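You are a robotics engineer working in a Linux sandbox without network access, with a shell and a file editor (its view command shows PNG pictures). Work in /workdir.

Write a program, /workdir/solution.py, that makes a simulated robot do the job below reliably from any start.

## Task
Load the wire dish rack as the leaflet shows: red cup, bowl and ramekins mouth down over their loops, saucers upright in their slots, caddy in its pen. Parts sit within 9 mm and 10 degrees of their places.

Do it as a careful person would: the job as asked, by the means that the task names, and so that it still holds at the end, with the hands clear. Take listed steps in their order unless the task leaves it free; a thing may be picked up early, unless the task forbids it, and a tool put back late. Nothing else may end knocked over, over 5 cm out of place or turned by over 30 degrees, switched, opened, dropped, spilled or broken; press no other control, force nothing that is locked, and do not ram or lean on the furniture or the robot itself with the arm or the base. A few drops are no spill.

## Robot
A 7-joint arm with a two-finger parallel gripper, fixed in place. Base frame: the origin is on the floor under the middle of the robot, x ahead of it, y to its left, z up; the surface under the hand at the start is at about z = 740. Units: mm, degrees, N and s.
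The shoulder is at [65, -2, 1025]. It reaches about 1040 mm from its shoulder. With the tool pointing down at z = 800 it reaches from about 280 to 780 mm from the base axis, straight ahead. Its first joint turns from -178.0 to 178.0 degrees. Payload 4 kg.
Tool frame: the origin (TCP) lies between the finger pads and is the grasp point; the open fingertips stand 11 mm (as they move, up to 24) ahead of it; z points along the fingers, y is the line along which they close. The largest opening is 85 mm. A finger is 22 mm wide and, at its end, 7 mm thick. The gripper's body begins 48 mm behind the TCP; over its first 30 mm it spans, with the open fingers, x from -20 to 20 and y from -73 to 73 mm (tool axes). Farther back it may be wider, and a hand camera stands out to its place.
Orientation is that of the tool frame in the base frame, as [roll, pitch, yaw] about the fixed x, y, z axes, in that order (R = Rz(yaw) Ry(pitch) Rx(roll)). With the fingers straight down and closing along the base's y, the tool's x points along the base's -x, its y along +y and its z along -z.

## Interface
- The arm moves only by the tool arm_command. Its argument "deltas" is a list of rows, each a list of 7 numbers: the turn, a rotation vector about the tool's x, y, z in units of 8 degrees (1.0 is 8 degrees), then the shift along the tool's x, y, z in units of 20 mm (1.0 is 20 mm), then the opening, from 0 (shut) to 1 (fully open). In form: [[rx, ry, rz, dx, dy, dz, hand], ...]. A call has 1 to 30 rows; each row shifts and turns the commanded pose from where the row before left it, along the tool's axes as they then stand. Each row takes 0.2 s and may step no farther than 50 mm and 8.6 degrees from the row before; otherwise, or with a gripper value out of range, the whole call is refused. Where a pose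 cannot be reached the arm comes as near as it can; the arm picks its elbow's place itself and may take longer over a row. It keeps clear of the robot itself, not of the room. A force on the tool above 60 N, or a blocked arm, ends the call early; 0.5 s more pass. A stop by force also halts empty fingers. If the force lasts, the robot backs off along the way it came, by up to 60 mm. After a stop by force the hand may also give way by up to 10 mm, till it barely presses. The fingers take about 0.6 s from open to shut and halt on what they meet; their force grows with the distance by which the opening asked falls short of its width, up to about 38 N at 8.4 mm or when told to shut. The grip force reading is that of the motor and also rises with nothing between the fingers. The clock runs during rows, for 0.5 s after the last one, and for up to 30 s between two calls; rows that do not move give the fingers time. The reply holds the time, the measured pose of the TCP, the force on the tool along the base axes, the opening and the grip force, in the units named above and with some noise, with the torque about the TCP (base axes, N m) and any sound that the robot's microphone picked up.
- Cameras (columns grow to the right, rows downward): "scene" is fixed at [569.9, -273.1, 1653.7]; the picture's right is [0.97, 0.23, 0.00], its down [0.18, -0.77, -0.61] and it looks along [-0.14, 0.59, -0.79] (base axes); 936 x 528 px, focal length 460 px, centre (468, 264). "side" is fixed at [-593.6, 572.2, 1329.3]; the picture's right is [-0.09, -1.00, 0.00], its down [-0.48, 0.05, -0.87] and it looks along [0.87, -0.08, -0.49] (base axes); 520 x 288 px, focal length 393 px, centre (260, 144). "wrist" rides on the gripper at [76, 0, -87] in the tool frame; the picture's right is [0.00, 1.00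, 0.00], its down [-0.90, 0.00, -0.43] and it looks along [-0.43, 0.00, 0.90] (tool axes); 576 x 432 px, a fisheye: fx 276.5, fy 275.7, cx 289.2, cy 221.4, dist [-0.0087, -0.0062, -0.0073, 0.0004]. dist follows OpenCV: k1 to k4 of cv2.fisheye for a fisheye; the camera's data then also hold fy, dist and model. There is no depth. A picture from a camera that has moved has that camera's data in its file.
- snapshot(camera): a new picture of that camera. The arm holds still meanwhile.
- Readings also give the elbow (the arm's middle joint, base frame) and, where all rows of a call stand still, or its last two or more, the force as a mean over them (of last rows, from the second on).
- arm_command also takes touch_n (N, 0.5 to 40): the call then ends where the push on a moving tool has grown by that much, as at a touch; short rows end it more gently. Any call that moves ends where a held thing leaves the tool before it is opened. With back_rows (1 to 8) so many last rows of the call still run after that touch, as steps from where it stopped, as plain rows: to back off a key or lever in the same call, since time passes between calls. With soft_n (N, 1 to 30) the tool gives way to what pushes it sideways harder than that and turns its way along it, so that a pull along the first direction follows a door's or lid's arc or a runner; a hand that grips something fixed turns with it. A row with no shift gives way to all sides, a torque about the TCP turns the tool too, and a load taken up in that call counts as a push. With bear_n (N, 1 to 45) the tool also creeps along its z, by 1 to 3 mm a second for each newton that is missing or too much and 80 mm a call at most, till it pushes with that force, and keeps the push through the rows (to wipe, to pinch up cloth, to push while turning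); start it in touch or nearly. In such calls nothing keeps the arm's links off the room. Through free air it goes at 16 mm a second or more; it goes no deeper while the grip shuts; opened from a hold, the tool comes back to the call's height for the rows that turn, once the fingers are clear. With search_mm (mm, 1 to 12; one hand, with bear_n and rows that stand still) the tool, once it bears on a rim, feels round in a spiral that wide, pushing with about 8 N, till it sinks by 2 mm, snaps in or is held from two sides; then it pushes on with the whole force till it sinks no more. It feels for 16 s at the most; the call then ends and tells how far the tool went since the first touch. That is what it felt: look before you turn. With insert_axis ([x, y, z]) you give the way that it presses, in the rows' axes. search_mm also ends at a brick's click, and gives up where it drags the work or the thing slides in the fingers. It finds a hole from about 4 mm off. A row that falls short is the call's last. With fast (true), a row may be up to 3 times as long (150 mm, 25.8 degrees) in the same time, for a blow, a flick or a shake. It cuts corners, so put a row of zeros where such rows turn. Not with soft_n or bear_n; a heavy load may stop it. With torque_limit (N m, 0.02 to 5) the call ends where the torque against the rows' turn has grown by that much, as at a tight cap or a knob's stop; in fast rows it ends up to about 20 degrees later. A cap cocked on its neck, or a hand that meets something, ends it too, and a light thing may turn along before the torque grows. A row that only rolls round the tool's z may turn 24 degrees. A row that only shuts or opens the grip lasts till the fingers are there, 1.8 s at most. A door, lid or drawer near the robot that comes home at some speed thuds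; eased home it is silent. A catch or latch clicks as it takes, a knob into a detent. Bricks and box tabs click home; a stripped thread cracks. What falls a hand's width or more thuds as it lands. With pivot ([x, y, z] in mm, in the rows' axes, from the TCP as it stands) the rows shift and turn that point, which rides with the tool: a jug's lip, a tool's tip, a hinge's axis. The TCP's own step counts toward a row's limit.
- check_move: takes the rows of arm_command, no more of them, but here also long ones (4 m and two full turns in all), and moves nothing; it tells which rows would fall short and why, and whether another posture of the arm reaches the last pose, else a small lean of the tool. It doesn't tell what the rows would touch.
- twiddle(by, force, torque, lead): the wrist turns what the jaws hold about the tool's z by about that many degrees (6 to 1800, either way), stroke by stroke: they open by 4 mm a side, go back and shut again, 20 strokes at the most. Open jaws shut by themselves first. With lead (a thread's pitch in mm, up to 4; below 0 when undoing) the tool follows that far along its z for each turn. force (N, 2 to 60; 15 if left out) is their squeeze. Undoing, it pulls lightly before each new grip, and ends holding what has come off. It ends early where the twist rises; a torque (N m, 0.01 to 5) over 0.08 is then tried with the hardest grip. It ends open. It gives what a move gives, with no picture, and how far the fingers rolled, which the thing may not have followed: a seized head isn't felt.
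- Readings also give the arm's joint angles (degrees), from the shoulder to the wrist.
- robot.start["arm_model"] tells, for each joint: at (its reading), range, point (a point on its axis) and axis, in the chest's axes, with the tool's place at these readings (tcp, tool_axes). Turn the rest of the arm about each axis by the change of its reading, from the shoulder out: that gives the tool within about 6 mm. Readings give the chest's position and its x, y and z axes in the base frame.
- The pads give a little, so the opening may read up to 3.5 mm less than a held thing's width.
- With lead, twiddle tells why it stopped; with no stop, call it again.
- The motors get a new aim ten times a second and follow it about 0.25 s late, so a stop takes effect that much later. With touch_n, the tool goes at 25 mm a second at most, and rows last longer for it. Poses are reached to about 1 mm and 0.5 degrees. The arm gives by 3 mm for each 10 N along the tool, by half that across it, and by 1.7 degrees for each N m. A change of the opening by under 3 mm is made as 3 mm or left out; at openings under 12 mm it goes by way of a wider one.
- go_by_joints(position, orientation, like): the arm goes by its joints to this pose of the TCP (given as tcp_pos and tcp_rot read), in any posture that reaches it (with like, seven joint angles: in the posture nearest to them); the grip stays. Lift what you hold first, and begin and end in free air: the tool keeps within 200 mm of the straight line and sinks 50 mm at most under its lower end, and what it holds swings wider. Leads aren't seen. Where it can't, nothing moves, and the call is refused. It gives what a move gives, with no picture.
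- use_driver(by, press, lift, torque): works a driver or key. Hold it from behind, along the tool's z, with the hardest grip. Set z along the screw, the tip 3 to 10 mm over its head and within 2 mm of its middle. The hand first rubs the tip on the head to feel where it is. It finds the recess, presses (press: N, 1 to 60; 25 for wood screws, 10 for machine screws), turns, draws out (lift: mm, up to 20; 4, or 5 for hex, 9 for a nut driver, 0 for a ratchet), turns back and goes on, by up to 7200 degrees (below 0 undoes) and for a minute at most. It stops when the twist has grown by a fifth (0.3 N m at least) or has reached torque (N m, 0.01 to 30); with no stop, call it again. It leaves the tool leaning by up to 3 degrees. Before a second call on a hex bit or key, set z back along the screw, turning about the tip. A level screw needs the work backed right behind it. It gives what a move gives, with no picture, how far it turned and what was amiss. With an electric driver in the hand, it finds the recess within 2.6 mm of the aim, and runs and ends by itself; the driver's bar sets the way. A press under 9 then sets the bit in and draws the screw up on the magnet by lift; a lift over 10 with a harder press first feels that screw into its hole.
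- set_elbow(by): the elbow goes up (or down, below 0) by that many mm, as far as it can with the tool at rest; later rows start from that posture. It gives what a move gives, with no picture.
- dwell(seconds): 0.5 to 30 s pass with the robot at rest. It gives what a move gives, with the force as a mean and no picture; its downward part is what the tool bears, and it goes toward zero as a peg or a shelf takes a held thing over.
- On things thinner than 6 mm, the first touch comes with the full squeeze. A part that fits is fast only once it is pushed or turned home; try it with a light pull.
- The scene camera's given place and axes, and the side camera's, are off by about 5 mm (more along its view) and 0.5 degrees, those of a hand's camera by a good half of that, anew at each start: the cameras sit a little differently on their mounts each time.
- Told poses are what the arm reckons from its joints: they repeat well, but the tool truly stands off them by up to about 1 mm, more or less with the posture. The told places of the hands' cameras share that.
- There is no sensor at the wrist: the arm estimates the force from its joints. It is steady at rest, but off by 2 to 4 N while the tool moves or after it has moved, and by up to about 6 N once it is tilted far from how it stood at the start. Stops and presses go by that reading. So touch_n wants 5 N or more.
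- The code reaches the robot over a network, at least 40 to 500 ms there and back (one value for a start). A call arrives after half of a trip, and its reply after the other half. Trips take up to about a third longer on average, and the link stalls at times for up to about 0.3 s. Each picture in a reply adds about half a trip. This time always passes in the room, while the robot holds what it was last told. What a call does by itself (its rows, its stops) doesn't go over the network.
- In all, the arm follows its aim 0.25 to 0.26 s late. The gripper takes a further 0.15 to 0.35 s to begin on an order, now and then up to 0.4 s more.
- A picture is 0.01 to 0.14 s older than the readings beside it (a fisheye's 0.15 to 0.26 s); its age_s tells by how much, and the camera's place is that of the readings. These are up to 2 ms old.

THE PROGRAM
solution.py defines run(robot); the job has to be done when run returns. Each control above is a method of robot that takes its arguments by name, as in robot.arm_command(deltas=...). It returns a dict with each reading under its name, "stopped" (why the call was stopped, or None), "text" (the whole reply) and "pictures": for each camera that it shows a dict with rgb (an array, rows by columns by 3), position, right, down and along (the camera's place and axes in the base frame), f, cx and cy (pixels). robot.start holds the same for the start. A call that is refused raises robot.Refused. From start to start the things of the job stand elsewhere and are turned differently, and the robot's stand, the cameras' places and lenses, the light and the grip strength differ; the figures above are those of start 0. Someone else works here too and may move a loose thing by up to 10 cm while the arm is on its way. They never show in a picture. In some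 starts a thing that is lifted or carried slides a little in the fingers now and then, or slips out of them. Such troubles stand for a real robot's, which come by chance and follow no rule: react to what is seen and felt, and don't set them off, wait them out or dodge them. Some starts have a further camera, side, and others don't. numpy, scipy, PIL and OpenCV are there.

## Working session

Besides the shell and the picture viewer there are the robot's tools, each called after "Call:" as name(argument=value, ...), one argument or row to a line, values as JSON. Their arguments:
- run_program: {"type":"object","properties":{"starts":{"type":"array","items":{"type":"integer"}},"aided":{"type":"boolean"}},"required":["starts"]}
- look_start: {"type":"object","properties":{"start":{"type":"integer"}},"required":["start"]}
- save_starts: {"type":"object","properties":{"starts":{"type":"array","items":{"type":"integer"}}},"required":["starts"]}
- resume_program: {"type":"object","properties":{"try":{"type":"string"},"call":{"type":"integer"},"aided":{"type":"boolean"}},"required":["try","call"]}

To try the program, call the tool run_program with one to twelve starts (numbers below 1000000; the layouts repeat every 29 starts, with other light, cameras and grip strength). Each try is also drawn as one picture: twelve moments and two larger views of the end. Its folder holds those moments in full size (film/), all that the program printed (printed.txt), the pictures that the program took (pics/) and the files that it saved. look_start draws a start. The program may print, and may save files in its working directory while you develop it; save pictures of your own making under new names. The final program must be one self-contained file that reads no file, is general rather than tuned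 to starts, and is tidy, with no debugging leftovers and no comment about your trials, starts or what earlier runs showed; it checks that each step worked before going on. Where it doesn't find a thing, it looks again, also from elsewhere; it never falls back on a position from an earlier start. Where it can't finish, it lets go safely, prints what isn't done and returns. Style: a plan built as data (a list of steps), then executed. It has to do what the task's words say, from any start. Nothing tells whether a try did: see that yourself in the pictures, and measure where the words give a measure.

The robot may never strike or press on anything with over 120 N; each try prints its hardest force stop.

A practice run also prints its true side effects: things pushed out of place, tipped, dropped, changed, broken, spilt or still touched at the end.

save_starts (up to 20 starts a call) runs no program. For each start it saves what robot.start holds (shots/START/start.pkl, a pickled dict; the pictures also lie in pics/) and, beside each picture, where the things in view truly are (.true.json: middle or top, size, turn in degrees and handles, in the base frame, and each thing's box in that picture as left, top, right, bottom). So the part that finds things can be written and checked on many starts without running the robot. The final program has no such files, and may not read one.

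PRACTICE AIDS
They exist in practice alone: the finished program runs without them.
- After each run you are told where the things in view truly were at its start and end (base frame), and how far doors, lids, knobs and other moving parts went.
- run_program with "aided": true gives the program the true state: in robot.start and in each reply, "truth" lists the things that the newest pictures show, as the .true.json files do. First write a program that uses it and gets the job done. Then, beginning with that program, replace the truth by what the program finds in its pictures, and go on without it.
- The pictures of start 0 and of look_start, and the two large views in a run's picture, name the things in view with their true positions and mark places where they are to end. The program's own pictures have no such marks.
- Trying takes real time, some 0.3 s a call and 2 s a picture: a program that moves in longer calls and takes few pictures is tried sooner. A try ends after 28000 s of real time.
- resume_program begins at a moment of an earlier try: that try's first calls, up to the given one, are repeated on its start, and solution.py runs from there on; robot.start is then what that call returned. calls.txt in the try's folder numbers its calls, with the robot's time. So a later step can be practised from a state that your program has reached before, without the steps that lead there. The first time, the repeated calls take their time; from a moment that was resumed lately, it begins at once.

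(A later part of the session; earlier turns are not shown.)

Call:
run_program(
  starts=[112,113,114,115,116,117,118,119,120,121,122,123],
)

```text
start 112: the program ran to its end; ended at 536 s after 339 calls; force stops 0; side effects: none; picture: runs/016_start112/film.png
truly, at the start (base frame, mm): wire dish rack middle [451.0, -104.0, 782.0], turned -85.0 degrees; red cup middle [526.0, 223.0, 813.0], turned -58.0 degrees; red bowl middle [525.0, 389.0, 785.0], turned -83.0 degrees; red ramekin middle [396.0, 200.0, 761.0], turned -167.0 degrees; red saucer middle [403.0, -386.0, 753.0], turned 12.0 degrees; red ramekin middle [378.0, 300.0, 761.0], turned -176.0 degrees; red saucer middle [583.0, -429.0, 753.0], turned 111.0 degrees; spoon caddy middle [359.0, 402.0, 789.0], turned -98.0 degrees
truly, at the end (base frame, mm): wire dish rack middle [451.0, -104.0, 782.0], turned -85.0 degrees; red cup middle [514.0, 27.0, 825.0], turned 51.0 degrees; red bowl middle [395.0, -6.0, 797.0], turned -124.0 degrees; red ramekin middle [377.0, -136.0, 773.0], turned -153.0 degrees; red saucer middle [507.0, -151.0, 808.0], turned 175.0 degrees; red ramekin middle [387.0, -226.0, 773.0], turned -78.0 degrees; red saucer middle [502.0, -85.0, 807.0], turned -175.0 degrees; spoon caddy middle [514.0, -232.0, 801.0], turned 96.0 degrees; rack leaflet middle [808.0, -44.0, 873.0], turned -92.0 degrees
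Looking again: the ramekin slipped out of the fingers
The rack is loaded.

start 113: the program ran to its end; ended at 660 s after 378 calls; force stops 0; side effects: none; picture: runs/016_start113/film.png
truly, at the start (base frame, mm): wire dish rack middle [401.0, -144.0, 782.0], turned 86.0 degrees; red cup middle [469.0, 243.0, 813.0], turned 168.0 degrees; red bowl middle [487.0, 401.0, 785.0], turned -106.0 degrees; red ramekin middle [362.0, 124.0, 761.0], turned -171.0 degrees; red saucer middle [310.0, -426.0, 753.0], turned 176.0 degrees; red ramekin middle [338.0, 240.0, 761.0], turned 149.0 degrees; red saucer middle [521.0, -452.0, 753.0], turned -24.0 degrees; spoon caddy middle [330.0, 358.0, 789.0], turned -42.0 degrees
truly, at the end (base frame, mm): wire dish rack middle [401.0, -144.0, 782.0], turned 86.0 degrees; red cup middle [319.0, -263.0, 825.0], turned -82.0 degrees; red bowl middle [443.0, -250.0, 797.0], turned 52.0 degrees; red ramekin middle [476.0, -124.0, 773.0], turned -167.0 degrees; red saucer middle [352.0, -90.0, 807.0], turned 153.0 degrees; red ramekin middle [483.0, -34.0, 773.0], turned 164.0 degrees; red saucer middle [348.0, -154.0, 809.0], turned -179.0 degrees; spoon caddy middle [357.0, -7.0, 801.0], turned -93.0 degrees; rack leaflet middle [706.0, -121.0, 873.0], turned -75.0 degrees
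Looking again: the cup slipped out of the fingers
Looking again: the cup slipped out of the fingers
Looking again: the ramekin slipped out of the fingers
The rack is loaded.

start 114: the program ran to its end; ended at 493 s after 306 calls; force stops 0; side effects: none; picture: runs/016_start114/film.png
truly, at the start (base frame, mm): wire dish rack middle [546.0, 275.0, 782.0], turned -40.0 degrees; red cup middle [419.0, 575.0, 813.0], turned 143.0 degrees; red bowl middle [202.0, 665.0, 785.0], turned -65.0 degrees; red ramekin middle [308.0, 400.0, 761.0], turned -154.0 degrees; red saucer middle [730.0, 11.0, 753.0], turned 147.0 degrees; red ramekin middle [241.0, 452.0, 761.0], turned -143.0 degrees; red saucer middle [835.0, 151.0, 753.0], turned 114.0 degrees; spoon caddy middle [84.0, 513.0, 789.0], turned -91.0 degrees; rack leaflet middle [713.0, 560.0, 873.0], turned -42.0 degrees
truly, at the end (base frame, mm): wire dish rack middle [546.0, 275.0, 782.0], turned -40.0 degrees; red cup middle [499.0, 412.0, 825.0], turned -135.0 degrees; red bowl middle [437.0, 305.0, 797.0], turned 174.0 degrees; red ramekin middle [516.0, 202.0, 773.0], turned 175.0 degrees; red saucer middle [571.0, 326.0, 808.0], turned -131.0 degrees; red ramekin middle [585.0, 144.0, 773.0], turned 20.0 degrees; red saucer middle [619.0, 282.0, 808.0], turned -131.0 degrees; spoon caddy middle [680.0, 228.0, 801.0], turned 139.0 degrees; rack leaflet middle [713.0, 560.0, 873.0], turned -42.0 degrees
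The rack is loaded.

start 115: the program ran to its end; ended at 485 s after 307 calls; force stops 0; side effects: none; picture: runs/016_start115/film.png
truly, at the start (base frame, mm): wire dish rack middle [469.0, -169.0, 782.0], turned -90.0 degrees; red cup middle [529.0, 74.0, 813.0], turned -86.0 degrees; red bowl middle [688.0, 300.0, 785.0], turned 131.0 degrees; red ramekin middle [417.0, 149.0, 761.0], turned -164.0 degrees; red saucer middle [317.0, -459.0, 753.0], turned -83.0 degrees; red ramekin middle [391.0, 237.0, 761.0], turned -155.0 degrees; red saucer middle [507.0, -464.0, 753.0], turned 33.0 degrees; spoon caddy middle [415.0, 355.0, 789.0], turned 138.0 degrees; rack leaflet middle [760.0, -67.0, 873.0], turned -98.0 degrees
truly, at the end (base frame, mm): wire dish rack middle [469.0, -169.0, 782.0], turned -90.0 degrees; red cup middle [542.0, -43.0, 825.0], turned 93.0 degrees; red bowl middle [420.0, -66.0, 797.0], turned -18.0 degrees; red ramekin middle [392.0, -194.0, 773.0], turned 90.0 degrees; red saucer middle [519.0, -155.0, 808.0], turned -1.0 degrees; red ramekin middle [393.0, -282.0, 773.0], turned 132.0 degrees; red saucer middle [519.0, -220.0, 808.0], turned 165.0 degrees; spoon caddy middle [520.0, -302.0, 801.0], turned 90.0 degrees; rack leaflet middle [760.0, -67.0, 873.0], turned -98.0 degrees
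The rack is loaded.

start 116: the program ran to its end; ended at 607 s after 339 calls; force stops 0; side effects: none; picture: runs/016_start116/film.png
truly, at the start (base frame, mm): wire dish rack middle [370.0, 303.0, 782.0], turned -51.0 degrees; red cup middle [257.0, 609.0, 813.0], turned -1.0 degrees; red bowl middle [186.0, 787.0, 785.0], turned -56.0 degrees; red ramekin middle [160.0, 491.0, 761.0], turned -167.0 degrees; red saucer middle [546.0, 39.0, 753.0], turned 83.0 degrees; red ramekin middle [50.0, 544.0, 761.0], turned -117.0 degrees; red saucer middle [662.0, 175.0, 753.0], turned -103.0 degrees; spoon caddy middle [-29.0, 628.0, 789.0], turned -127.0 degrees
truly, at the end (base frame, mm): wire dish rack middle [370.0, 303.0, 782.0], turned -51.0 degrees; red cup middle [350.0, 448.0, 825.0], turned -11.0 degrees; red bowl middle [270.0, 353.0, 797.0], turned 68.0 degrees; red ramekin middle [327.0, 236.0, 773.0], turned 67.0 degrees; red saucer middle [444.0, 297.0, 808.0], turned -148.0 degrees; red ramekin middle [384.0, 166.0, 773.0], turned 162.0 degrees; red saucer middle [402.0, 346.0, 808.0], turned -127.0 degrees; spoon caddy middle [494.0, 230.0, 801.0], turned 129.0 degrees; rack leaflet middle [670.0, 480.0, 873.0], turned -37.0 degrees
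Looking again: the saucer moved from between the fingers
The rack is loaded.

start 117: the program ran to its end; ended at 553 s after 330 calls; force stops 0; side effects: none; picture: runs/016_start117/film.png
truly, at the start (base frame, mm): wire dish rack middle [470.0, -187.0, 782.0], turned -102.0 degrees; red cup middle [530.0, 136.0, 813.0], turned 127.0 degrees; red bowl middle [560.0, 338.0, 785.0], turned -46.0 degrees; red ramekin middle [403.0, 102.0, 761.0], turned 176.0 degrees; red saucer middle [337.0, -514.0, 753.0], turned -30.0 degrees; red ramekin middle [352.0, 200.0, 761.0], turned 175.0 degrees; red saucer middle [579.0, -497.0, 753.0], turned 96.0 degrees; spoon caddy middle [362.0, 332.0, 789.0], turned 158.0 degrees; rack leaflet middle [806.0, -213.0, 873.0], turned -86.0 degrees
truly, at the end (base frame, mm): wire dish rack middle [470.0, -187.0, 782.0], turned -102.0 degrees; red cup middle [567.0, -80.0, 825.0], turned 43.0 degrees; red bowl middle [447.0, -75.0, 797.0], turned 52.0 degrees; red ramekin middle [391.0, -196.0, 773.0], turned -100.0 degrees; red saucer middle [525.0, -184.0, 808.0], turned -10.0 degrees; red ramekin middle [373.0, -284.0, 773.0], turned 132.0 degrees; red saucer middle [511.0, -248.0, 807.0], turned 172.0 degrees; spoon caddy middle [492.0, -329.0, 801.0], turned 77.0 degrees; rack leaflet middle [806.0, -213.0, 873.0], turned -86.0 degrees
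Looking again: the saucer moved from between the fingers
The rack is loaded.

start 118: the program ran to its end; ended at 560 s after 305 calls; force stops 0; side effects: none; picture: runs/016_start118/film.png
truly, at the start (base frame, mm): wire dish rack middle [403.0, -205.0, 782.0], turned -88.0 degrees; red cup middle [554.0, 156.0, 813.0], turned -34.0 degrees; red bowl middle [545.0, 312.0, 785.0], turned -58.0 degrees; red ramekin middle [312.0, 49.0, 761.0], turned -147.0 degrees; red saucer middle [286.0, -501.0, 753.0], turned 60.0 degrees; red ramekin middle [335.0, 198.0, 761.0], turned 173.0 degrees; red saucer middle [502.0, -515.0, 753.0], turned 138.0 degrees; spoon caddy middle [275.0, 320.0, 789.0], turned 126.0 degrees; rack leaflet middle [772.0, -75.0, 873.0], turned -90.0 degrees
truly, at the end (base frame, mm): wire dish rack middle [403.0, -205.0, 782.0], turned -88.0 degrees; red cup middle [471.0, -76.0, 825.0], turned 114.0 degrees; red bowl middle [352.0, -104.0, 797.0], turned -31.0 degrees; red ramekin middle [330.0, -232.0, 773.0], turned 44.0 degrees; red saucer middle [455.0, -189.0, 808.0], turned 179.0 degrees; red ramekin middle [333.0, -322.0, 773.0], turned 74.0 degrees; red saucer middle [458.0, -254.0, 808.0], turned -176.0 degrees; spoon caddy middle [461.0, -336.0, 801.0], turned 92.0 degrees; rack leaflet middle [772.0, -75.0, 873.0], turned -90.0 degrees
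The rack is loaded.

start 119: the program ran to its end; ended at 786 s after 355 calls; force stops 0; side effects: none; picture: runs/016_start119/film.png
truly, at the start (base frame, mm): wire dish rack middle [463.0, -201.0, 782.0], turned -103.0 degrees; red cup middle [745.0, 131.0, 813.0], turned 6.0 degrees; red bowl middle [636.0, 309.0, 785.0], turned 117.0 degrees; red ramekin middle [368.0, 75.0, 761.0], turned -167.0 degrees; red saucer middle [378.0, -528.0, 753.0], turned 96.0 degrees; red ramekin middle [350.0, 180.0, 761.0], turned 174.0 degrees; red saucer middle [569.0, -501.0, 753.0], turned -66.0 degrees; spoon caddy middle [364.0, 328.0, 789.0], turned -154.0 degrees
truly, at the end (base frame, mm): wire dish rack middle [463.0, -201.0, 782.0], turned -103.0 degrees; red cup middle [564.0, -95.0, 825.0], turned 29.0 degrees; red bowl middle [441.0, -90.0, 797.0], turned -27.0 degrees; red ramekin middle [385.0, -209.0, 773.0], turned -148.0 degrees; red saucer middle [518.0, -200.0, 808.0], turned 168.0 degrees; red ramekin middle [363.0, -296.0, 773.0], turned 131.0 degrees; red saucer middle [503.0, -263.0, 808.0], turned -7.0 degrees; spoon caddy middle [483.0, -342.0, 801.0], turned 77.0 degrees; rack leaflet middle [761.0, -175.0, 873.0], turned -94.0 degrees
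Looking again: the saucer moved from between the fingers
Looking again: the ramekin slipped out of the fingers
The rack is loaded.

start 120: the program ran to its end; ended at 571 s after 321 calls; force stops 0; side effects: none; picture: runs/016_start120/film.png
truly, at the start (base frame, mm): wire dish rack middle [413.0, -86.0, 782.0], turned 89.0 degrees; red cup middle [596.0, 275.0, 813.0], turned -59.0 degrees; red bowl middle [613.0, 466.0, 785.0], turned -1.0 degrees; red ramekin middle [344.0, 242.0, 761.0], turned -154.0 degrees; red saucer middle [326.0, -379.0, 753.0], turned 45.0 degrees; red ramekin middle [355.0, 334.0, 761.0], turned -177.0 degrees; red saucer middle [507.0, -381.0, 753.0], turned 137.0 degrees; spoon caddy middle [362.0, 419.0, 789.0], turned -98.0 degrees
truly, at the end (base frame, mm): wire dish rack middle [413.0, -86.0, 782.0], turned 89.0 degrees; red cup middle [337.0, -210.0, 825.0], turned 173.0 degrees; red bowl middle [461.0, -190.0, 797.0], turned -130.0 degrees; red ramekin middle [489.0, -62.0, 773.0], turned 103.0 degrees; red saucer middle [363.0, -35.0, 807.0], turned -5.0 degrees; red ramekin middle [490.0, 28.0, 773.0], turned -174.0 degrees; red saucer middle [361.0, -99.0, 808.0], turned 4.0 degrees; spoon caddy middle [363.0, 48.0, 801.0], turned -91.0 degrees; rack leaflet middle [675.0, -40.0, 873.0], turned -88.0 degrees
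Looking again: the bowl moved from between the fingers
The rack is loaded.

start 121: the program ran to its end; ended at 593 s after 308 calls; force stops 0; side effects: none; picture: runs/016_start121/film.png
truly, at the start (base frame, mm): wire dish rack middle [466.0, -267.0, 782.0], turned -95.0 degrees; red cup middle [622.0, 87.0, 813.0], turned 51.0 degrees; red bowl middle [719.0, 255.0, 785.0], turned -95.0 degrees; red ramekin middle [393.0, -16.0, 761.0], turned 176.0 degrees; red saucer middle [378.0, -574.0, 753.0], turned -174.0 degrees; red ramekin middle [420.0, 110.0, 761.0], turned 156.0 degrees; red saucer middle [557.0, -591.0, 753.0], turned -59.0 degrees; spoon caddy middle [420.0, 231.0, 789.0], turned -7.0 degrees
truly, at the end (base frame, mm): wire dish rack middle [466.0, -267.0, 782.0], turned -95.0 degrees; red cup middle [549.0, -148.0, 825.0], turned -89.0 degrees; red bowl middle [428.0, -162.0, 797.0], turned -125.0 degrees; red ramekin middle [391.0, -287.0, 773.0], turned 63.0 degrees; red saucer middle [518.0, -257.0, 807.0], turned -161.0 degrees; red ramekin middle [382.0, -377.0, 773.0], turned -98.0 degrees; red saucer middle [511.0, -322.0, 808.0], turned 2.0 degrees; spoon caddy middle [508.0, -404.0, 801.0], turned -94.0 degrees; rack leaflet middle [792.0, -190.0, 873.0], turned -91.0 degrees
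The rack is loaded.

start 122: the program ran to its end; ended at 495 s after 309 calls; force stops 0; side effects: none; picture: runs/016_start122/film.png
truly, at the start (base frame, mm): wire dish rack middle [472.0, 287.0, 782.0], turned -39.0 degrees; red cup middle [374.0, 582.0, 813.0], turned -41.0 degrees; red bowl middle [272.0, 810.0, 785.0], turned 49.0 degrees; red ramekin middle [220.0, 400.0, 761.0], turned -142.0 degrees; red saucer middle [620.0, -30.0, 753.0], turned 87.0 degrees; red ramekin middle [154.0, 500.0, 761.0], turned -124.0 degrees; red saucer middle [717.0, 114.0, 753.0], turned -42.0 degrees; spoon caddy middle [19.0, 523.0, 789.0], turned -4.0 degrees
truly, at the end (base frame, mm): wire dish rack middle [472.0, 287.0, 782.0], turned -39.0 degrees; red cup middle [423.0, 422.0, 825.0], turned 36.0 degrees; red bowl middle [361.0, 314.0, 797.0], turned -127.0 degrees; red ramekin middle [443.0, 214.0, 773.0], turned -177.0 degrees; red saucer middle [496.0, 339.0, 808.0], turned -177.0 degrees; red ramekin middle [513.0, 156.0, 773.0], turned -3.0 degrees; red saucer middle [545.0, 297.0, 807.0], turned 53.0 degrees; spoon caddy middle [606.0, 243.0, 801.0], turned -39.0 degrees; rack leaflet middle [710.0, 468.0, 873.0], turned -38.0 degrees
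The rack is loaded.

start 123: the program ran to its end; ended at 659 s after 347 calls; force stops 0; side effects: none; picture: runs/016_start123/film.png
truly, at the start (base frame, mm): wire dish rack middle [447.0, 312.0, 782.0], turned -55.0 degrees; red cup middle [310.0, 670.0, 813.0], turned -131.0 degrees; red bowl middle [392.0, 764.0, 785.0], turned -46.0 degrees; red ramekin middle [204.0, 472.0, 761.0], turned -137.0 degrees; red saucer middle [624.0, 53.0, 753.0], turned -57.0 degrees; red ramekin middle [169.0, 560.0, 761.0], turned -135.0 degrees; red saucer middle [745.0, 185.0, 753.0], turned -58.0 degrees; spoon caddy middle [67.0, 656.0, 789.0], turned -174.0 degrees
truly, at the end (base frame, mm): wire dish rack middle [447.0, 312.0, 782.0], turned -55.0 degrees; red cup middle [436.0, 456.0, 825.0], turned -75.0 degrees; red bowl middle [349.0, 370.0, 797.0], turned 99.0 degrees; red ramekin middle [399.0, 248.0, 773.0], turned 29.0 degrees; red saucer middle [482.0, 353.0, 808.0], turned 34.0 degrees; red ramekin middle [450.0, 174.0, 773.0], turned 159.0 degrees; red saucer middle [520.0, 300.0, 807.0], turned 31.0 degrees; spoon caddy middle [565.0, 231.0, 801.0], turned 125.0 degrees; rack leaflet middle [689.0, 562.0, 873.0], turned -54.0 degrees
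Looking again: the saucer slipped out of the fingers
The rack is loaded.
```

```bash
cd /workdir && cat meas.py && cat ends.py && ls && cmp <(cat src/*.py) solution.py && echo same
```

```text
import sys, numpy as np
SEATS=dict(cup=[(-125,73,85)],bowl=[(-103,-48,56.5)],ram=[(25,-75,33),(115,-75,33)],sau=[(50,52,68.5),(-15.3,52,68.5)],cad=[(133,52,61)])
for line in sys.stdin:
    if not line.strip(): continue
    v=[float(x) for x in line.split()]; n,rx,ry,yaw=v[:4]; P=np.reshape(v[4:25],(7,3)); cy=v[25]
    c,s=np.cos(np.radians(yaw)),np.sin(np.radians(yaw)); d=P-[rx,ry,740]; L=np.c_[c*d[:,0]+s*d[:,1],-s*d[:,0]+c*d[:,1],d[:,2]]
    e=[(k,min(np.linalg.norm(p-q) for q in SEATS[k])) for k,p in zip('cup bowl ram sau ram sau cad'.split(),L)]
    print(int(n),' '.join(f'{k} {x:.1f}' for k,x in e),'caddy yaw',abs((cy-yaw+90)%180-90),'max %.1f'%max(x for _,x in e))
import sys,glob,numpy as np,cv2
from PIL import Image
ims=[]
for d in sorted(glob.glob(f'runs/{sys.argv[1]}_start*')):
    f=sorted(glob.glob(d+'/pics/*wrist.png'),key=lambda p:int(p.split('/')[-1].split('_')[0]))[-2]
    im=np.array(Image.open(f).convert('RGB'))[:340].copy(); cv2.putText(im,d.split('start')[1],(5,24),0,.8,(255,255,0),2); ims.append(im)
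while len(ims)%3: ims.append(ims[0]*0)
Image.fromarray(np.vstack([np.hstack(ims[k:k+3]) for k in range(0,len(ims),3)])).save('v/b.png')
camlib.py
check.py
col.py
dev
devlib.py
dry.py
dry2.py
dry3.py
e1.py
e2.py
e3.py
e4.py
e5.py
e6.py
ed.py
ends.py
fitprof.py
fitrack.py
hist.py
lg.sh
maps.py
meas.py
mk.sh
mont.py
o.txt
o1.txt
o2.txt
odd.py
pics
runs
shots
slips.py
solution.py
src
src_v1
src_v2
src_v3
src_v4
src_v5
src_v6
src_v7
start0
summ.py
sweep.py
t1.py
t10.py
t11.py
t12.py
t13.py
t14.py
t15.py
t16.py
t17.py
t18.py
t19.py
t2.py
t20.py
t21.py
t22.py
t23.py
t24.py
t25.py
t26.py
t27.py
t28.py
t29.py
t3.py
t30.py
t31.py
t32.py
t33.py
t34.py
t35.py
t36.py
t37.py
t38.py
t39.py
t4.py
t5.py
t6.py
t7.py
t8.py
t9.py
t_chain.py
t_fit.py
top.py
v
same
```

```bash
cd /workdir && python meas.py <<'E'
112 451 -104 -85 514 27 825 395 -6 797 377 -136 773 507 -151 808 387 -226 773 502 -85 807 514 -232 801 96
113 401 -144 86 319 -263 825 443 -250 797 476 -124 773 352 -90 807 483 -34 773 348 -154 809 357 -7 801 -93
114 546 275 -40 499 412 825 437 305 797 516 202 773 571 326 808 585 144 773 619 282 808 680 228 801 139
115 469 -169 -90 542 -43 825 420 -66 797 392 -194 773 519 -155 808 393 -282 773 519 -220 808 520 -302 801 90
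116 370 303 -51 350 448 825 270 353 797 327 236 773 444 297 808 384 166 773 402 346 808 494 230 801 129
117 470 -187 -102 567 -80 825 447 -75 797 391 -196 773 525 -184 808 373 -284 773 511 -248 807 492 -329 801 77
118 403 -205 -88 471 -76 825 352 -104 797 330 -232 773 455 -189 808 333 -322 773 458 -254 808 461 -336 801 92
119 463 -201 -103 564 -95 825 441 -90 797 385 -209 773 518 -200 808 363 -296 773 503 -263 808 483 -342 801 77
120 413 -86 89 337 -210 825 461 -190 797 489 -62 773 363 -35 807 490 28 773 361 -99 808 363 48 801 -91
121 466 -267 -95 549 -148 825 428 -162 797 391 -287 773 518 -257 807 382 -377 773 511 -322 808 508 -404 801 -94
122 472 287 -39 423 422 825 361 314 797 443 214 773 496 339 808 513 156 773 545 297 807 606 243 801 -39
123 447 312 -55 436 456 825 349 370 797 399 248 773 482 353 808 450 174 773 520 300 807 565 231 801 125
E
python ends.py 016
```

```text
112 cup 1.2 bowl 1.0 ram 1.6 sau 1.8 ram 1.1 sau 1.8 cad 0.4 caddy yaw 1.0 max 1.8
113 cup 0.8 bowl 1.4 ram 1.6 sau 1.7 ram 1.0 sau 1.7 cad 1.6 caddy yaw 1.0 max 1.7
114 cup 2.0 bowl 1.1 ram 1.1 sau 3.6 ram 1.0 sau 1.5 cad 1.9 caddy yaw 1.0 max 3.6
115 cup 1.0 bowl 1.1 ram 2.0 sau 2.4 ram 2.2 sau 2.3 cad 1.0 caddy yaw 0.0 max 2.4
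116 cup 2.7 bowl 2.2 ram 0.6 sau 2.2 ram 0.4 sau 2.1 cad 2.4 caddy yaw 0.0 max 2.7
117 cup 0.4 bowl 2.9 ram 0.5 sau 1.6 ram 0.3 sau 2.0 cad 1.6 caddy yaw 1.0 max 2.9
118 cup 1.6 bowl 0.8 ram 1.2 sau 1.3 ram 1.1 sau 1.6 cad 1.4 caddy yaw 0.0 max 1.6
119 cup 1.9 bowl 1.7 ram 0.9 sau 2.4 ram 1.1 sau 1.8 cad 0.8 caddy yaw 0.0 max 2.4
120 cup 0.9 bowl 1.9 ram 0.7 sau 1.9 ram 0.3 sau 1.5 cad 0.3 caddy yaw 0.0 max 1.9
121 cup 1.0 bowl 2.0 ram 2.5 sau 2.0 ram 2.1 sau 2.6 cad 1.8 caddy yaw 1.0 max 2.6
122 cup 2.2 bowl 1.0 ram 1.6 sau 3.8 ram 1.2 sau 2.3 cad 2.2 caddy yaw 0.0 max 3.8
123 cup 0.9 bowl 1.3 ram 1.0 sau 1.9 ram 1.7 sau 2.4 cad 2.1 caddy yaw 0.0 max 2.4
```

View /workdir/v/b.png

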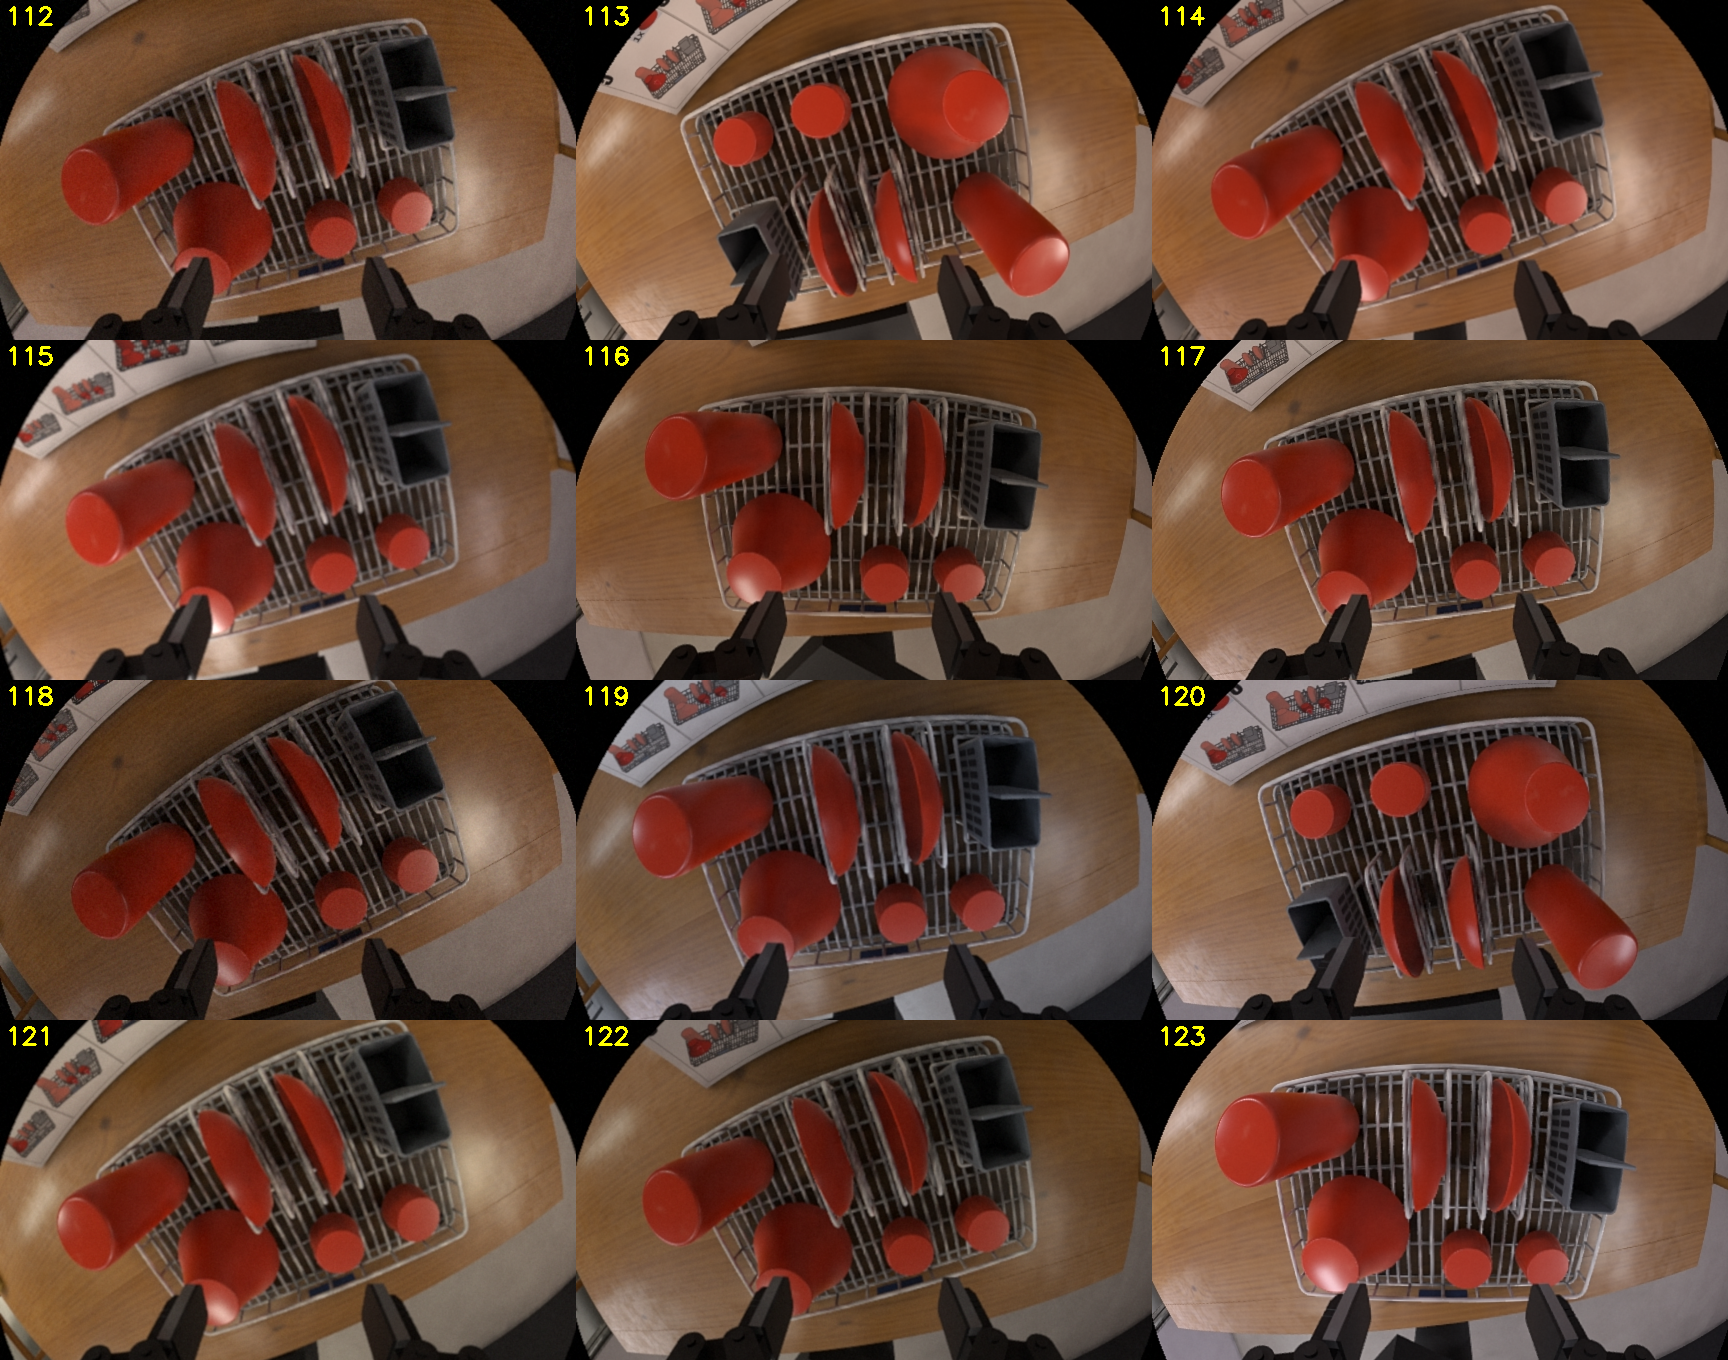

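Call:
run_program(
  starts=[124,125,126,127,128,129,130,131,132,133,134,135],
)

```text
start 124: the program ran to its end; ended at 540 s after 302 calls; force stops 0; side effects: none; picture: runs/017_start124/film.png
truly, at the start (base frame, mm): wire dish rack middle [439.0, 242.0, 782.0], turned -40.0 degrees; red cup middle [173.0, 602.0, 813.0], turned -112.0 degrees; red bowl middle [242.0, 846.0, 785.0], turned 50.0 degrees; red ramekin middle [195.0, 378.0, 761.0], turned -135.0 degrees; red saucer middle [601.0, -12.0, 753.0], turned -156.0 degrees; red ramekin middle [124.0, 502.0, 761.0], turned -121.0 degrees; red saucer middle [734.0, 115.0, 753.0], turned 150.0 degrees; spoon caddy middle [-8.0, 555.0, 789.0], turned 109.0 degrees; rack leaflet middle [582.0, 594.0, 873.0], turned -55.0 degrees
truly, at the end (base frame, mm): wire dish rack middle [439.0, 242.0, 782.0], turned -40.0 degrees; red cup middle [389.0, 379.0, 825.0], turned 76.0 degrees; red bowl middle [330.0, 271.0, 797.0], turned -141.0 degrees; red ramekin middle [409.0, 168.0, 773.0], turned -22.0 degrees; red saucer middle [463.0, 292.0, 808.0], turned -128.0 degrees; red ramekin middle [479.0, 110.0, 773.0], turned -169.0 degrees; red saucer middle [512.0, 249.0, 808.0], turned -130.0 degrees; spoon caddy middle [574.0, 195.0, 801.0], turned -40.0 degrees; rack leaflet middle [582.0, 594.0, 873.0], turned -55.0 degrees
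The rack is loaded.

start 125: the program ran to its end; ended at 581 s after 306 calls; force stops 0; side effects: none; picture: runs/017_start125/film.png
truly, at the start (base frame, mm): wire dish rack middle [576.0, 244.0, 782.0], turned -48.0 degrees; red cup middle [213.0, 411.0, 813.0], turned 70.0 degrees; red bowl middle [375.0, 614.0, 785.0], turned 51.0 degrees; red ramekin middle [363.0, 419.0, 761.0], turned -143.0 degrees; red saucer middle [742.0, -46.0, 753.0], turned -81.0 degrees; red ramekin middle [278.0, 493.0, 761.0], turned -144.0 degrees; red saucer middle [887.0, 64.0, 753.0], turned 4.0 degrees; spoon caddy middle [176.0, 568.0, 789.0], turned -67.0 degrees; rack leaflet middle [740.0, 504.0, 873.0], turned -37.0 degrees
truly, at the end (base frame, mm): wire dish rack middle [576.0, 244.0, 782.0], turned -48.0 degrees; red cup middle [546.0, 386.0, 825.0], turned -59.0 degrees; red bowl middle [471.0, 287.0, 797.0], turned 115.0 degrees; red ramekin middle [538.0, 176.0, 773.0], turned 180.0 degrees; red saucer middle [605.0, 289.0, 808.0], turned 39.0 degrees; red ramekin middle [599.0, 107.0, 773.0], turned 17.0 degrees; red saucer middle [652.0, 244.0, 808.0], turned -177.0 degrees; spoon caddy middle [705.0, 180.0, 801.0], turned 133.0 degrees; rack leaflet middle [740.0, 504.0, 873.0], turned -37.0 degrees
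The rack is loaded.

start 126: the program ran to its end; ended at 662 s after 304 calls; force stops 0; side effects: none; picture: runs/017_start126/film.png
truly, at the start (base frame, mm): wire dish rack middle [470.0, -145.0, 782.0], turned -90.0 degrees; red cup middle [595.0, 94.0, 813.0], turned -175.0 degrees; red bowl middle [604.0, 259.0, 785.0], turned 57.0 degrees; red ramekin middle [405.0, 117.0, 761.0], turned 161.0 degrees; red saucer middle [344.0, -425.0, 753.0], turned -87.0 degrees; red ramekin middle [354.0, 206.0, 761.0], turned -159.0 degrees; red saucer middle [601.0, -446.0, 753.0], turned 25.0 degrees; spoon caddy middle [351.0, 336.0, 789.0], turned -74.0 degrees; rack leaflet middle [784.0, -124.0, 873.0], turned -79.0 degrees
truly, at the end (base frame, mm): wire dish rack middle [470.0, -145.0, 782.0], turned -90.0 degrees; red cup middle [543.0, -20.0, 825.0], turned 142.0 degrees; red bowl middle [423.0, -43.0, 797.0], turned 173.0 degrees; red ramekin middle [396.0, -170.0, 773.0], turned 114.0 degrees; red saucer middle [525.0, -131.0, 808.0], turned -2.0 degrees; red ramekin middle [395.0, -261.0, 773.0], turned 96.0 degrees; red saucer middle [521.0, -196.0, 808.0], turned 174.0 degrees; spoon caddy middle [521.0, -279.0, 801.0], turned -90.0 degrees; rack leaflet middle [784.0, -124.0, 873.0], turned -79.0 degrees
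The rack is loaded.

start 127: the program ran to its end; ended at 742 s after 407 calls; force stops 0; side effects: none; picture: runs/017_start127/film.png
truly, at the start (base frame, mm): wire dish rack middle [422.0, -154.0, 782.0], turned -94.0 degrees; red cup middle [477.0, 166.0, 813.0], turned 86.0 degrees; red bowl middle [709.0, 268.0, 785.0], turned -134.0 degrees; red ramekin middle [362.0, 112.0, 761.0], turned 177.0 degrees; red saucer middle [406.0, -485.0, 753.0], turned -121.0 degrees; red ramekin middle [371.0, 240.0, 761.0], turned 148.0 degrees; red saucer middle [580.0, -481.0, 753.0], turned -166.0 degrees; spoon caddy middle [334.0, 355.0, 789.0], turned -151.0 degrees; rack leaflet middle [816.0, -123.0, 873.0], turned -89.0 degrees
truly, at the end (base frame, mm): wire dish rack middle [422.0, -154.0, 782.0], turned -94.0 degrees; red cup middle [503.0, -34.0, 825.0], turned 81.0 degrees; red bowl middle [383.0, -49.0, 797.0], turned -65.0 degrees; red ramekin middle [345.0, -174.0, 773.0], turned -117.0 degrees; red saucer middle [471.0, -209.0, 808.0], turned -2.0 degrees; red ramekin middle [338.0, -263.0, 773.0], turned 166.0 degrees; red saucer middle [474.0, -144.0, 808.0], turned -139.0 degrees; spoon caddy middle [464.0, -291.0, 801.0], turned 86.0 degrees
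Looking again: the saucer slipped out of the fingers
Looking again: the cup slipped out of the fingers
Looking again: the ramekin slipped out of the fingers
The rack is loaded.

start 128: the program ran to its end; ended at 580 s after 299 calls; force stops 0; side effects: none; picture: runs/017_start128/film.png
truly, at the start (base frame, mm): wire dish rack middle [452.0, -181.0, 782.0], turned -89.0 degrees; red cup middle [652.0, 106.0, 813.0], turned 81.0 degrees; red bowl middle [630.0, 280.0, 785.0], turned -162.0 degrees; red ramekin middle [425.0, 89.0, 761.0], turned -158.0 degrees; red saucer middle [367.0, -468.0, 753.0], turned 99.0 degrees; red ramekin middle [370.0, 221.0, 761.0], turned -165.0 degrees; red saucer middle [537.0, -498.0, 753.0], turned -2.0 degrees; spoon caddy middle [420.0, 329.0, 789.0], turned -162.0 degrees; rack leaflet middle [803.0, -204.0, 873.0], turned -91.0 degrees
truly, at the end (base frame, mm): wire dish rack middle [452.0, -181.0, 782.0], turned -89.0 degrees; red cup middle [523.0, -55.0, 825.0], turned -33.0 degrees; red bowl middle [404.0, -79.0, 797.0], turned 74.0 degrees; red ramekin middle [377.0, -207.0, 773.0], turned 72.0 degrees; red saucer middle [506.0, -167.0, 809.0], turned -180.0 degrees; red ramekin middle [379.0, -297.0, 773.0], turned 112.0 degrees; red saucer middle [504.0, -232.0, 808.0], turned 9.0 degrees; spoon caddy middle [506.0, -314.0, 801.0], turned 91.0 degrees; rack leaflet middle [803.0, -204.0, 873.0], turned -91.0 degrees
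The rack is loaded.

start 129: the program ran to its end; ended at 473 s after 302 calls; force stops 0; side effects: none; picture: runs/017_start129/film.png
truly, at the start (base frame, mm): wire dish rack middle [422.0, -184.0, 782.0], turned -99.0 degrees; red cup middle [544.0, 121.0, 813.0], turned -78.0 degrees; red bowl middle [691.0, 307.0, 785.0], turned 2.0 degrees; red ramekin middle [416.0, 99.0, 761.0], turned 178.0 degrees; red saucer middle [363.0, -514.0, 753.0], turned 25.0 degrees; red ramekin middle [343.0, 201.0, 761.0], turned 170.0 degrees; red saucer middle [560.0, -528.0, 753.0], turned -127.0 degrees; spoon caddy middle [444.0, 322.0, 789.0], turned -91.0 degrees; rack leaflet middle [747.0, -117.0, 873.0], turned -99.0 degrees
truly, at the end (base frame, mm): wire dish rack middle [422.0, -184.0, 782.0], turned -99.0 degrees; red cup middle [512.0, -73.0, 825.0], turned 93.0 degrees; red bowl middle [390.0, -75.0, 797.0], turned -159.0 degrees; red ramekin middle [343.0, -197.0, 773.0], turned -89.0 degrees; red saucer middle [463.0, -242.0, 808.0], turned 169.0 degrees; red ramekin middle [331.0, -286.0, 773.0], turned 136.0 degrees; red saucer middle [477.0, -178.0, 808.0], turned -12.0 degrees; spoon caddy middle [452.0, -324.0, 801.0], turned -99.0 degrees; rack leaflet middle [747.0, -117.0, 873.0], turned -99.0 degrees
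The rack is loaded.

start 130: the program ran to its end; ended at 540 s after 303 calls; force stops 0; side effects: none; picture: runs/017_start130/film.png
truly, at the start (base frame, mm): wire dish rack middle [422.0, -175.0, 782.0], turned -88.0 degrees; red cup middle [299.0, 97.0, 813.0], turned 169.0 degrees; red bowl middle [566.0, 246.0, 785.0], turned -44.0 degrees; red ramekin middle [421.0, 73.0, 761.0], turned -172.0 degrees; red saucer middle [371.0, -536.0, 753.0], turned -90.0 degrees; red ramekin middle [390.0, 188.0, 761.0], turned 174.0 degrees; red saucer middle [600.0, -523.0, 753.0], turned -104.0 degrees; spoon caddy middle [391.0, 321.0, 789.0], turned 43.0 degrees; rack leaflet middle [764.0, -102.0, 873.0], turned -93.0 degrees
truly, at the end (base frame, mm): wire dish rack middle [422.0, -175.0, 782.0], turned -88.0 degrees; red cup middle [488.0, -47.0, 825.0], turned -144.0 degrees; red bowl middle [369.0, -74.0, 797.0], turned -38.0 degrees; red ramekin middle [348.0, -204.0, 773.0], turned 74.0 degrees; red saucer middle [471.0, -159.0, 808.0], turned 1.0 degrees; red ramekin middle [352.0, -293.0, 773.0], turned -82.0 degrees; red saucer middle [474.0, -224.0, 808.0], turned 2.0 degrees; spoon caddy middle [479.0, -307.0, 801.0], turned -87.0 degrees; rack leaflet middle [764.0, -102.0, 873.0], turned -93.0 degrees
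The rack is loaded.

start 131: the program ran to its end; ended at 581 s after 310 calls; force stops 0; side effects: none; picture: runs/017_start131/film.png
truly, at the start (base frame, mm): wire dish rack middle [475.0, 226.0, 782.0], turned -48.0 degrees; red cup middle [341.0, 464.0, 813.0], turned -171.0 degrees; red bowl middle [189.0, 666.0, 785.0], turned -35.0 degrees; red ramekin middle [266.0, 379.0, 761.0], turned -128.0 degrees; red saucer middle [618.0, -42.0, 753.0], turned -166.0 degrees; red ramekin middle [170.0, 470.0, 761.0], turned -150.0 degrees; red saucer middle [753.0, 96.0, 753.0], turned -169.0 degrees; spoon caddy middle [35.0, 567.0, 789.0], turned -135.0 degrees; rack leaflet middle [642.0, 445.0, 873.0], turned -44.0 degrees
truly, at the end (base frame, mm): wire dish rack middle [475.0, 226.0, 782.0], turned -48.0 degrees; red cup middle [444.0, 366.0, 825.0], turned -57.0 degrees; red bowl middle [369.0, 269.0, 797.0], turned 162.0 degrees; red ramekin middle [437.0, 155.0, 773.0], turned 138.0 degrees; red saucer middle [505.0, 272.0, 808.0], turned -136.0 degrees; red ramekin middle [498.0, 90.0, 773.0], turned -34.0 degrees; red saucer middle [547.0, 222.0, 807.0], turned -136.0 degrees; spoon caddy middle [602.0, 162.0, 801.0], turned 132.0 degrees; rack leaflet middle [642.0, 445.0, 873.0], turned -44.0 degrees
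The rack is loaded.

start 132: the program ran to its end; ended at 946 s after 440 calls; force stops 0; side effects: none; picture: runs/017_start132/film.png
truly, at the start (base frame, mm): wire dish rack middle [436.0, -237.0, 782.0], turned -90.0 degrees; red cup middle [627.0, 49.0, 813.0], turned -7.0 degrees; red bowl middle [618.0, 239.0, 785.0], turned -8.0 degrees; red ramekin middle [384.0, 12.0, 761.0], turned -157.0 degrees; red saucer middle [373.0, -569.0, 753.0], turned -143.0 degrees; red ramekin middle [369.0, 113.0, 761.0], turned 162.0 degrees; red saucer middle [558.0, -583.0, 753.0], turned 1.0 degrees; spoon caddy middle [434.0, 282.0, 789.0], turned 160.0 degrees; rack leaflet middle [719.0, -276.0, 873.0], turned -94.0 degrees
truly, at the end (base frame, mm): wire dish rack middle [436.0, -237.0, 782.0], turned -90.0 degrees; red cup middle [511.0, -113.0, 825.0], turned 110.0 degrees; red bowl middle [391.0, -133.0, 797.0], turned -93.0 degrees; red ramekin middle [360.0, -351.0, 773.0], turned 149.0 degrees; red saucer middle [490.0, -223.0, 807.0], turned -8.0 degrees; red ramekin middle [362.0, -262.0, 773.0], turned -127.0 degrees; red saucer middle [489.0, -289.0, 808.0], turned 176.0 degrees; spoon caddy middle [487.0, -371.0, 801.0], turned 90.0 degrees; rack leaflet middle [719.0, -276.0, 873.0], turned -94.0 degrees
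Looking again: the caddy slipped out of the fingers
The bowl slid in the fingers; putting it back for a new grip.
Looking again: the ramekin slipped out of the fingers
Looking again: the ramekin slipped out of the fingers
The rack is loaded.

start 133: the program ran to its end; ended at 650 s after 370 calls; force stops 0; side effects: none; picture: runs/017_start133/film.png
truly, at the start (base frame, mm): wire dish rack middle [476.0, -163.0, 782.0], turned -92.0 degrees; red cup middle [519.0, 95.0, 813.0], turned 28.0 degrees; red bowl middle [597.0, 288.0, 785.0], turned -157.0 degrees; red ramekin middle [384.0, 142.0, 761.0], turned 157.0 degrees; red saucer middle [399.0, -482.0, 753.0], turned -8.0 degrees; red ramekin middle [367.0, 259.0, 761.0], turned -142.0 degrees; red saucer middle [599.0, -461.0, 753.0], turned -82.0 degrees; spoon caddy middle [399.0, 379.0, 789.0], turned 33.0 degrees; rack leaflet middle [794.0, -100.0, 873.0], turned -97.0 degrees
truly, at the end (base frame, mm): wire dish rack middle [476.0, -163.0, 782.0], turned -92.0 degrees; red cup middle [550.0, -40.0, 825.0], turned 173.0 degrees; red bowl middle [431.0, -60.0, 797.0], turned -165.0 degrees; red ramekin middle [401.0, -186.0, 773.0], turned -166.0 degrees; red saucer middle [528.0, -151.0, 808.0], turned 3.0 degrees; red ramekin middle [398.0, -277.0, 773.0], turned 95.0 degrees; red saucer middle [528.0, -216.0, 808.0], turned -2.0 degrees; spoon caddy middle [523.0, -296.0, 801.0], turned -92.0 degrees; rack leaflet middle [794.0, -100.0, 873.0], turned -97.0 degrees
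Looking again: the cup slipped out of the fingers
Looking again: the cup slipped out of the fingers
Looking again: the ramekin slipped out of the fingers
The rack is loaded.

start 134: the program ran to its end; ended at 586 s after 348 calls; force stops 0; side effects: none; picture: runs/017_start134/film.png
truly, at the start (base frame, mm): wire dish rack middle [480.0, -104.0, 782.0], turned -88.0 degrees; red cup middle [611.0, 301.0, 813.0], turned 122.0 degrees; red bowl middle [521.0, 458.0, 785.0], turned 78.0 degrees; red ramekin middle [417.0, 197.0, 761.0], turned -159.0 degrees; red saucer middle [384.0, -421.0, 753.0], turned 17.0 degrees; red ramekin middle [423.0, 312.0, 761.0], turned 177.0 degrees; red saucer middle [580.0, -422.0, 753.0], turned -78.0 degrees; spoon caddy middle [322.0, 418.0, 789.0], turned -82.0 degrees; rack leaflet middle [751.0, -60.0, 873.0], turned -89.0 degrees
truly, at the end (base frame, mm): wire dish rack middle [480.0, -104.0, 782.0], turned -88.0 degrees; red cup middle [548.0, 23.0, 825.0], turned -174.0 degrees; red bowl middle [429.0, -4.0, 797.0], turned -87.0 degrees; red ramekin middle [407.0, -130.0, 773.0], turned 111.0 degrees; red saucer middle [534.0, -87.0, 808.0], turned 21.0 degrees; red ramekin middle [411.0, -223.0, 773.0], turned -60.0 degrees; red saucer middle [533.0, -153.0, 807.0], turned 3.0 degrees; spoon caddy middle [538.0, -235.0, 801.0], turned -87.0 degrees; rack leaflet middle [751.0, -60.0, 873.0], turned -89.0 degrees
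Looking again: the saucer moved from between the fingers
Looking again: the bowl slipped out of the fingers
The rack is loaded.

start 135: the program ran to its end; ended at 569 s after 305 calls; force stops 0; side effects: none; picture: runs/017_start135/film.png
truly, at the start (base frame, mm): wire dish rack middle [456.0, -138.0, 782.0], turned -85.0 degrees; red cup middle [705.0, 145.0, 813.0], turned -74.0 degrees; red bowl middle [576.0, 327.0, 785.0], turned 28.0 degrees; red ramekin middle [388.0, 143.0, 761.0], turned -170.0 degrees; red saucer middle [362.0, -464.0, 753.0], turned 84.0 degrees; red ramekin middle [383.0, 230.0, 761.0], turned -179.0 degrees; red saucer middle [553.0, -443.0, 753.0], turned -93.0 degrees; spoon caddy middle [379.0, 337.0, 789.0], turned -37.0 degrees; rack leaflet middle [789.0, -174.0, 873.0], turned -90.0 degrees
truly, at the end (base frame, mm): wire dish rack middle [456.0, -138.0, 782.0], turned -85.0 degrees; red cup middle [517.0, -7.0, 825.0], turned -178.0 degrees; red bowl middle [400.0, -39.0, 797.0], turned -137.0 degrees; red ramekin middle [384.0, -170.0, 773.0], turned 159.0 degrees; red saucer middle [505.0, -120.0, 808.0], turned -178.0 degrees; red ramekin middle [391.0, -260.0, 773.0], turned 174.0 degrees; red saucer middle [512.0, -184.0, 808.0], turned 3.0 degrees; spoon caddy middle [519.0, -267.0, 801.0], turned -85.0 degrees; rack leaflet middle [789.0, -174.0, 873.0], turned -90.0 degrees
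The rack is loaded.
```

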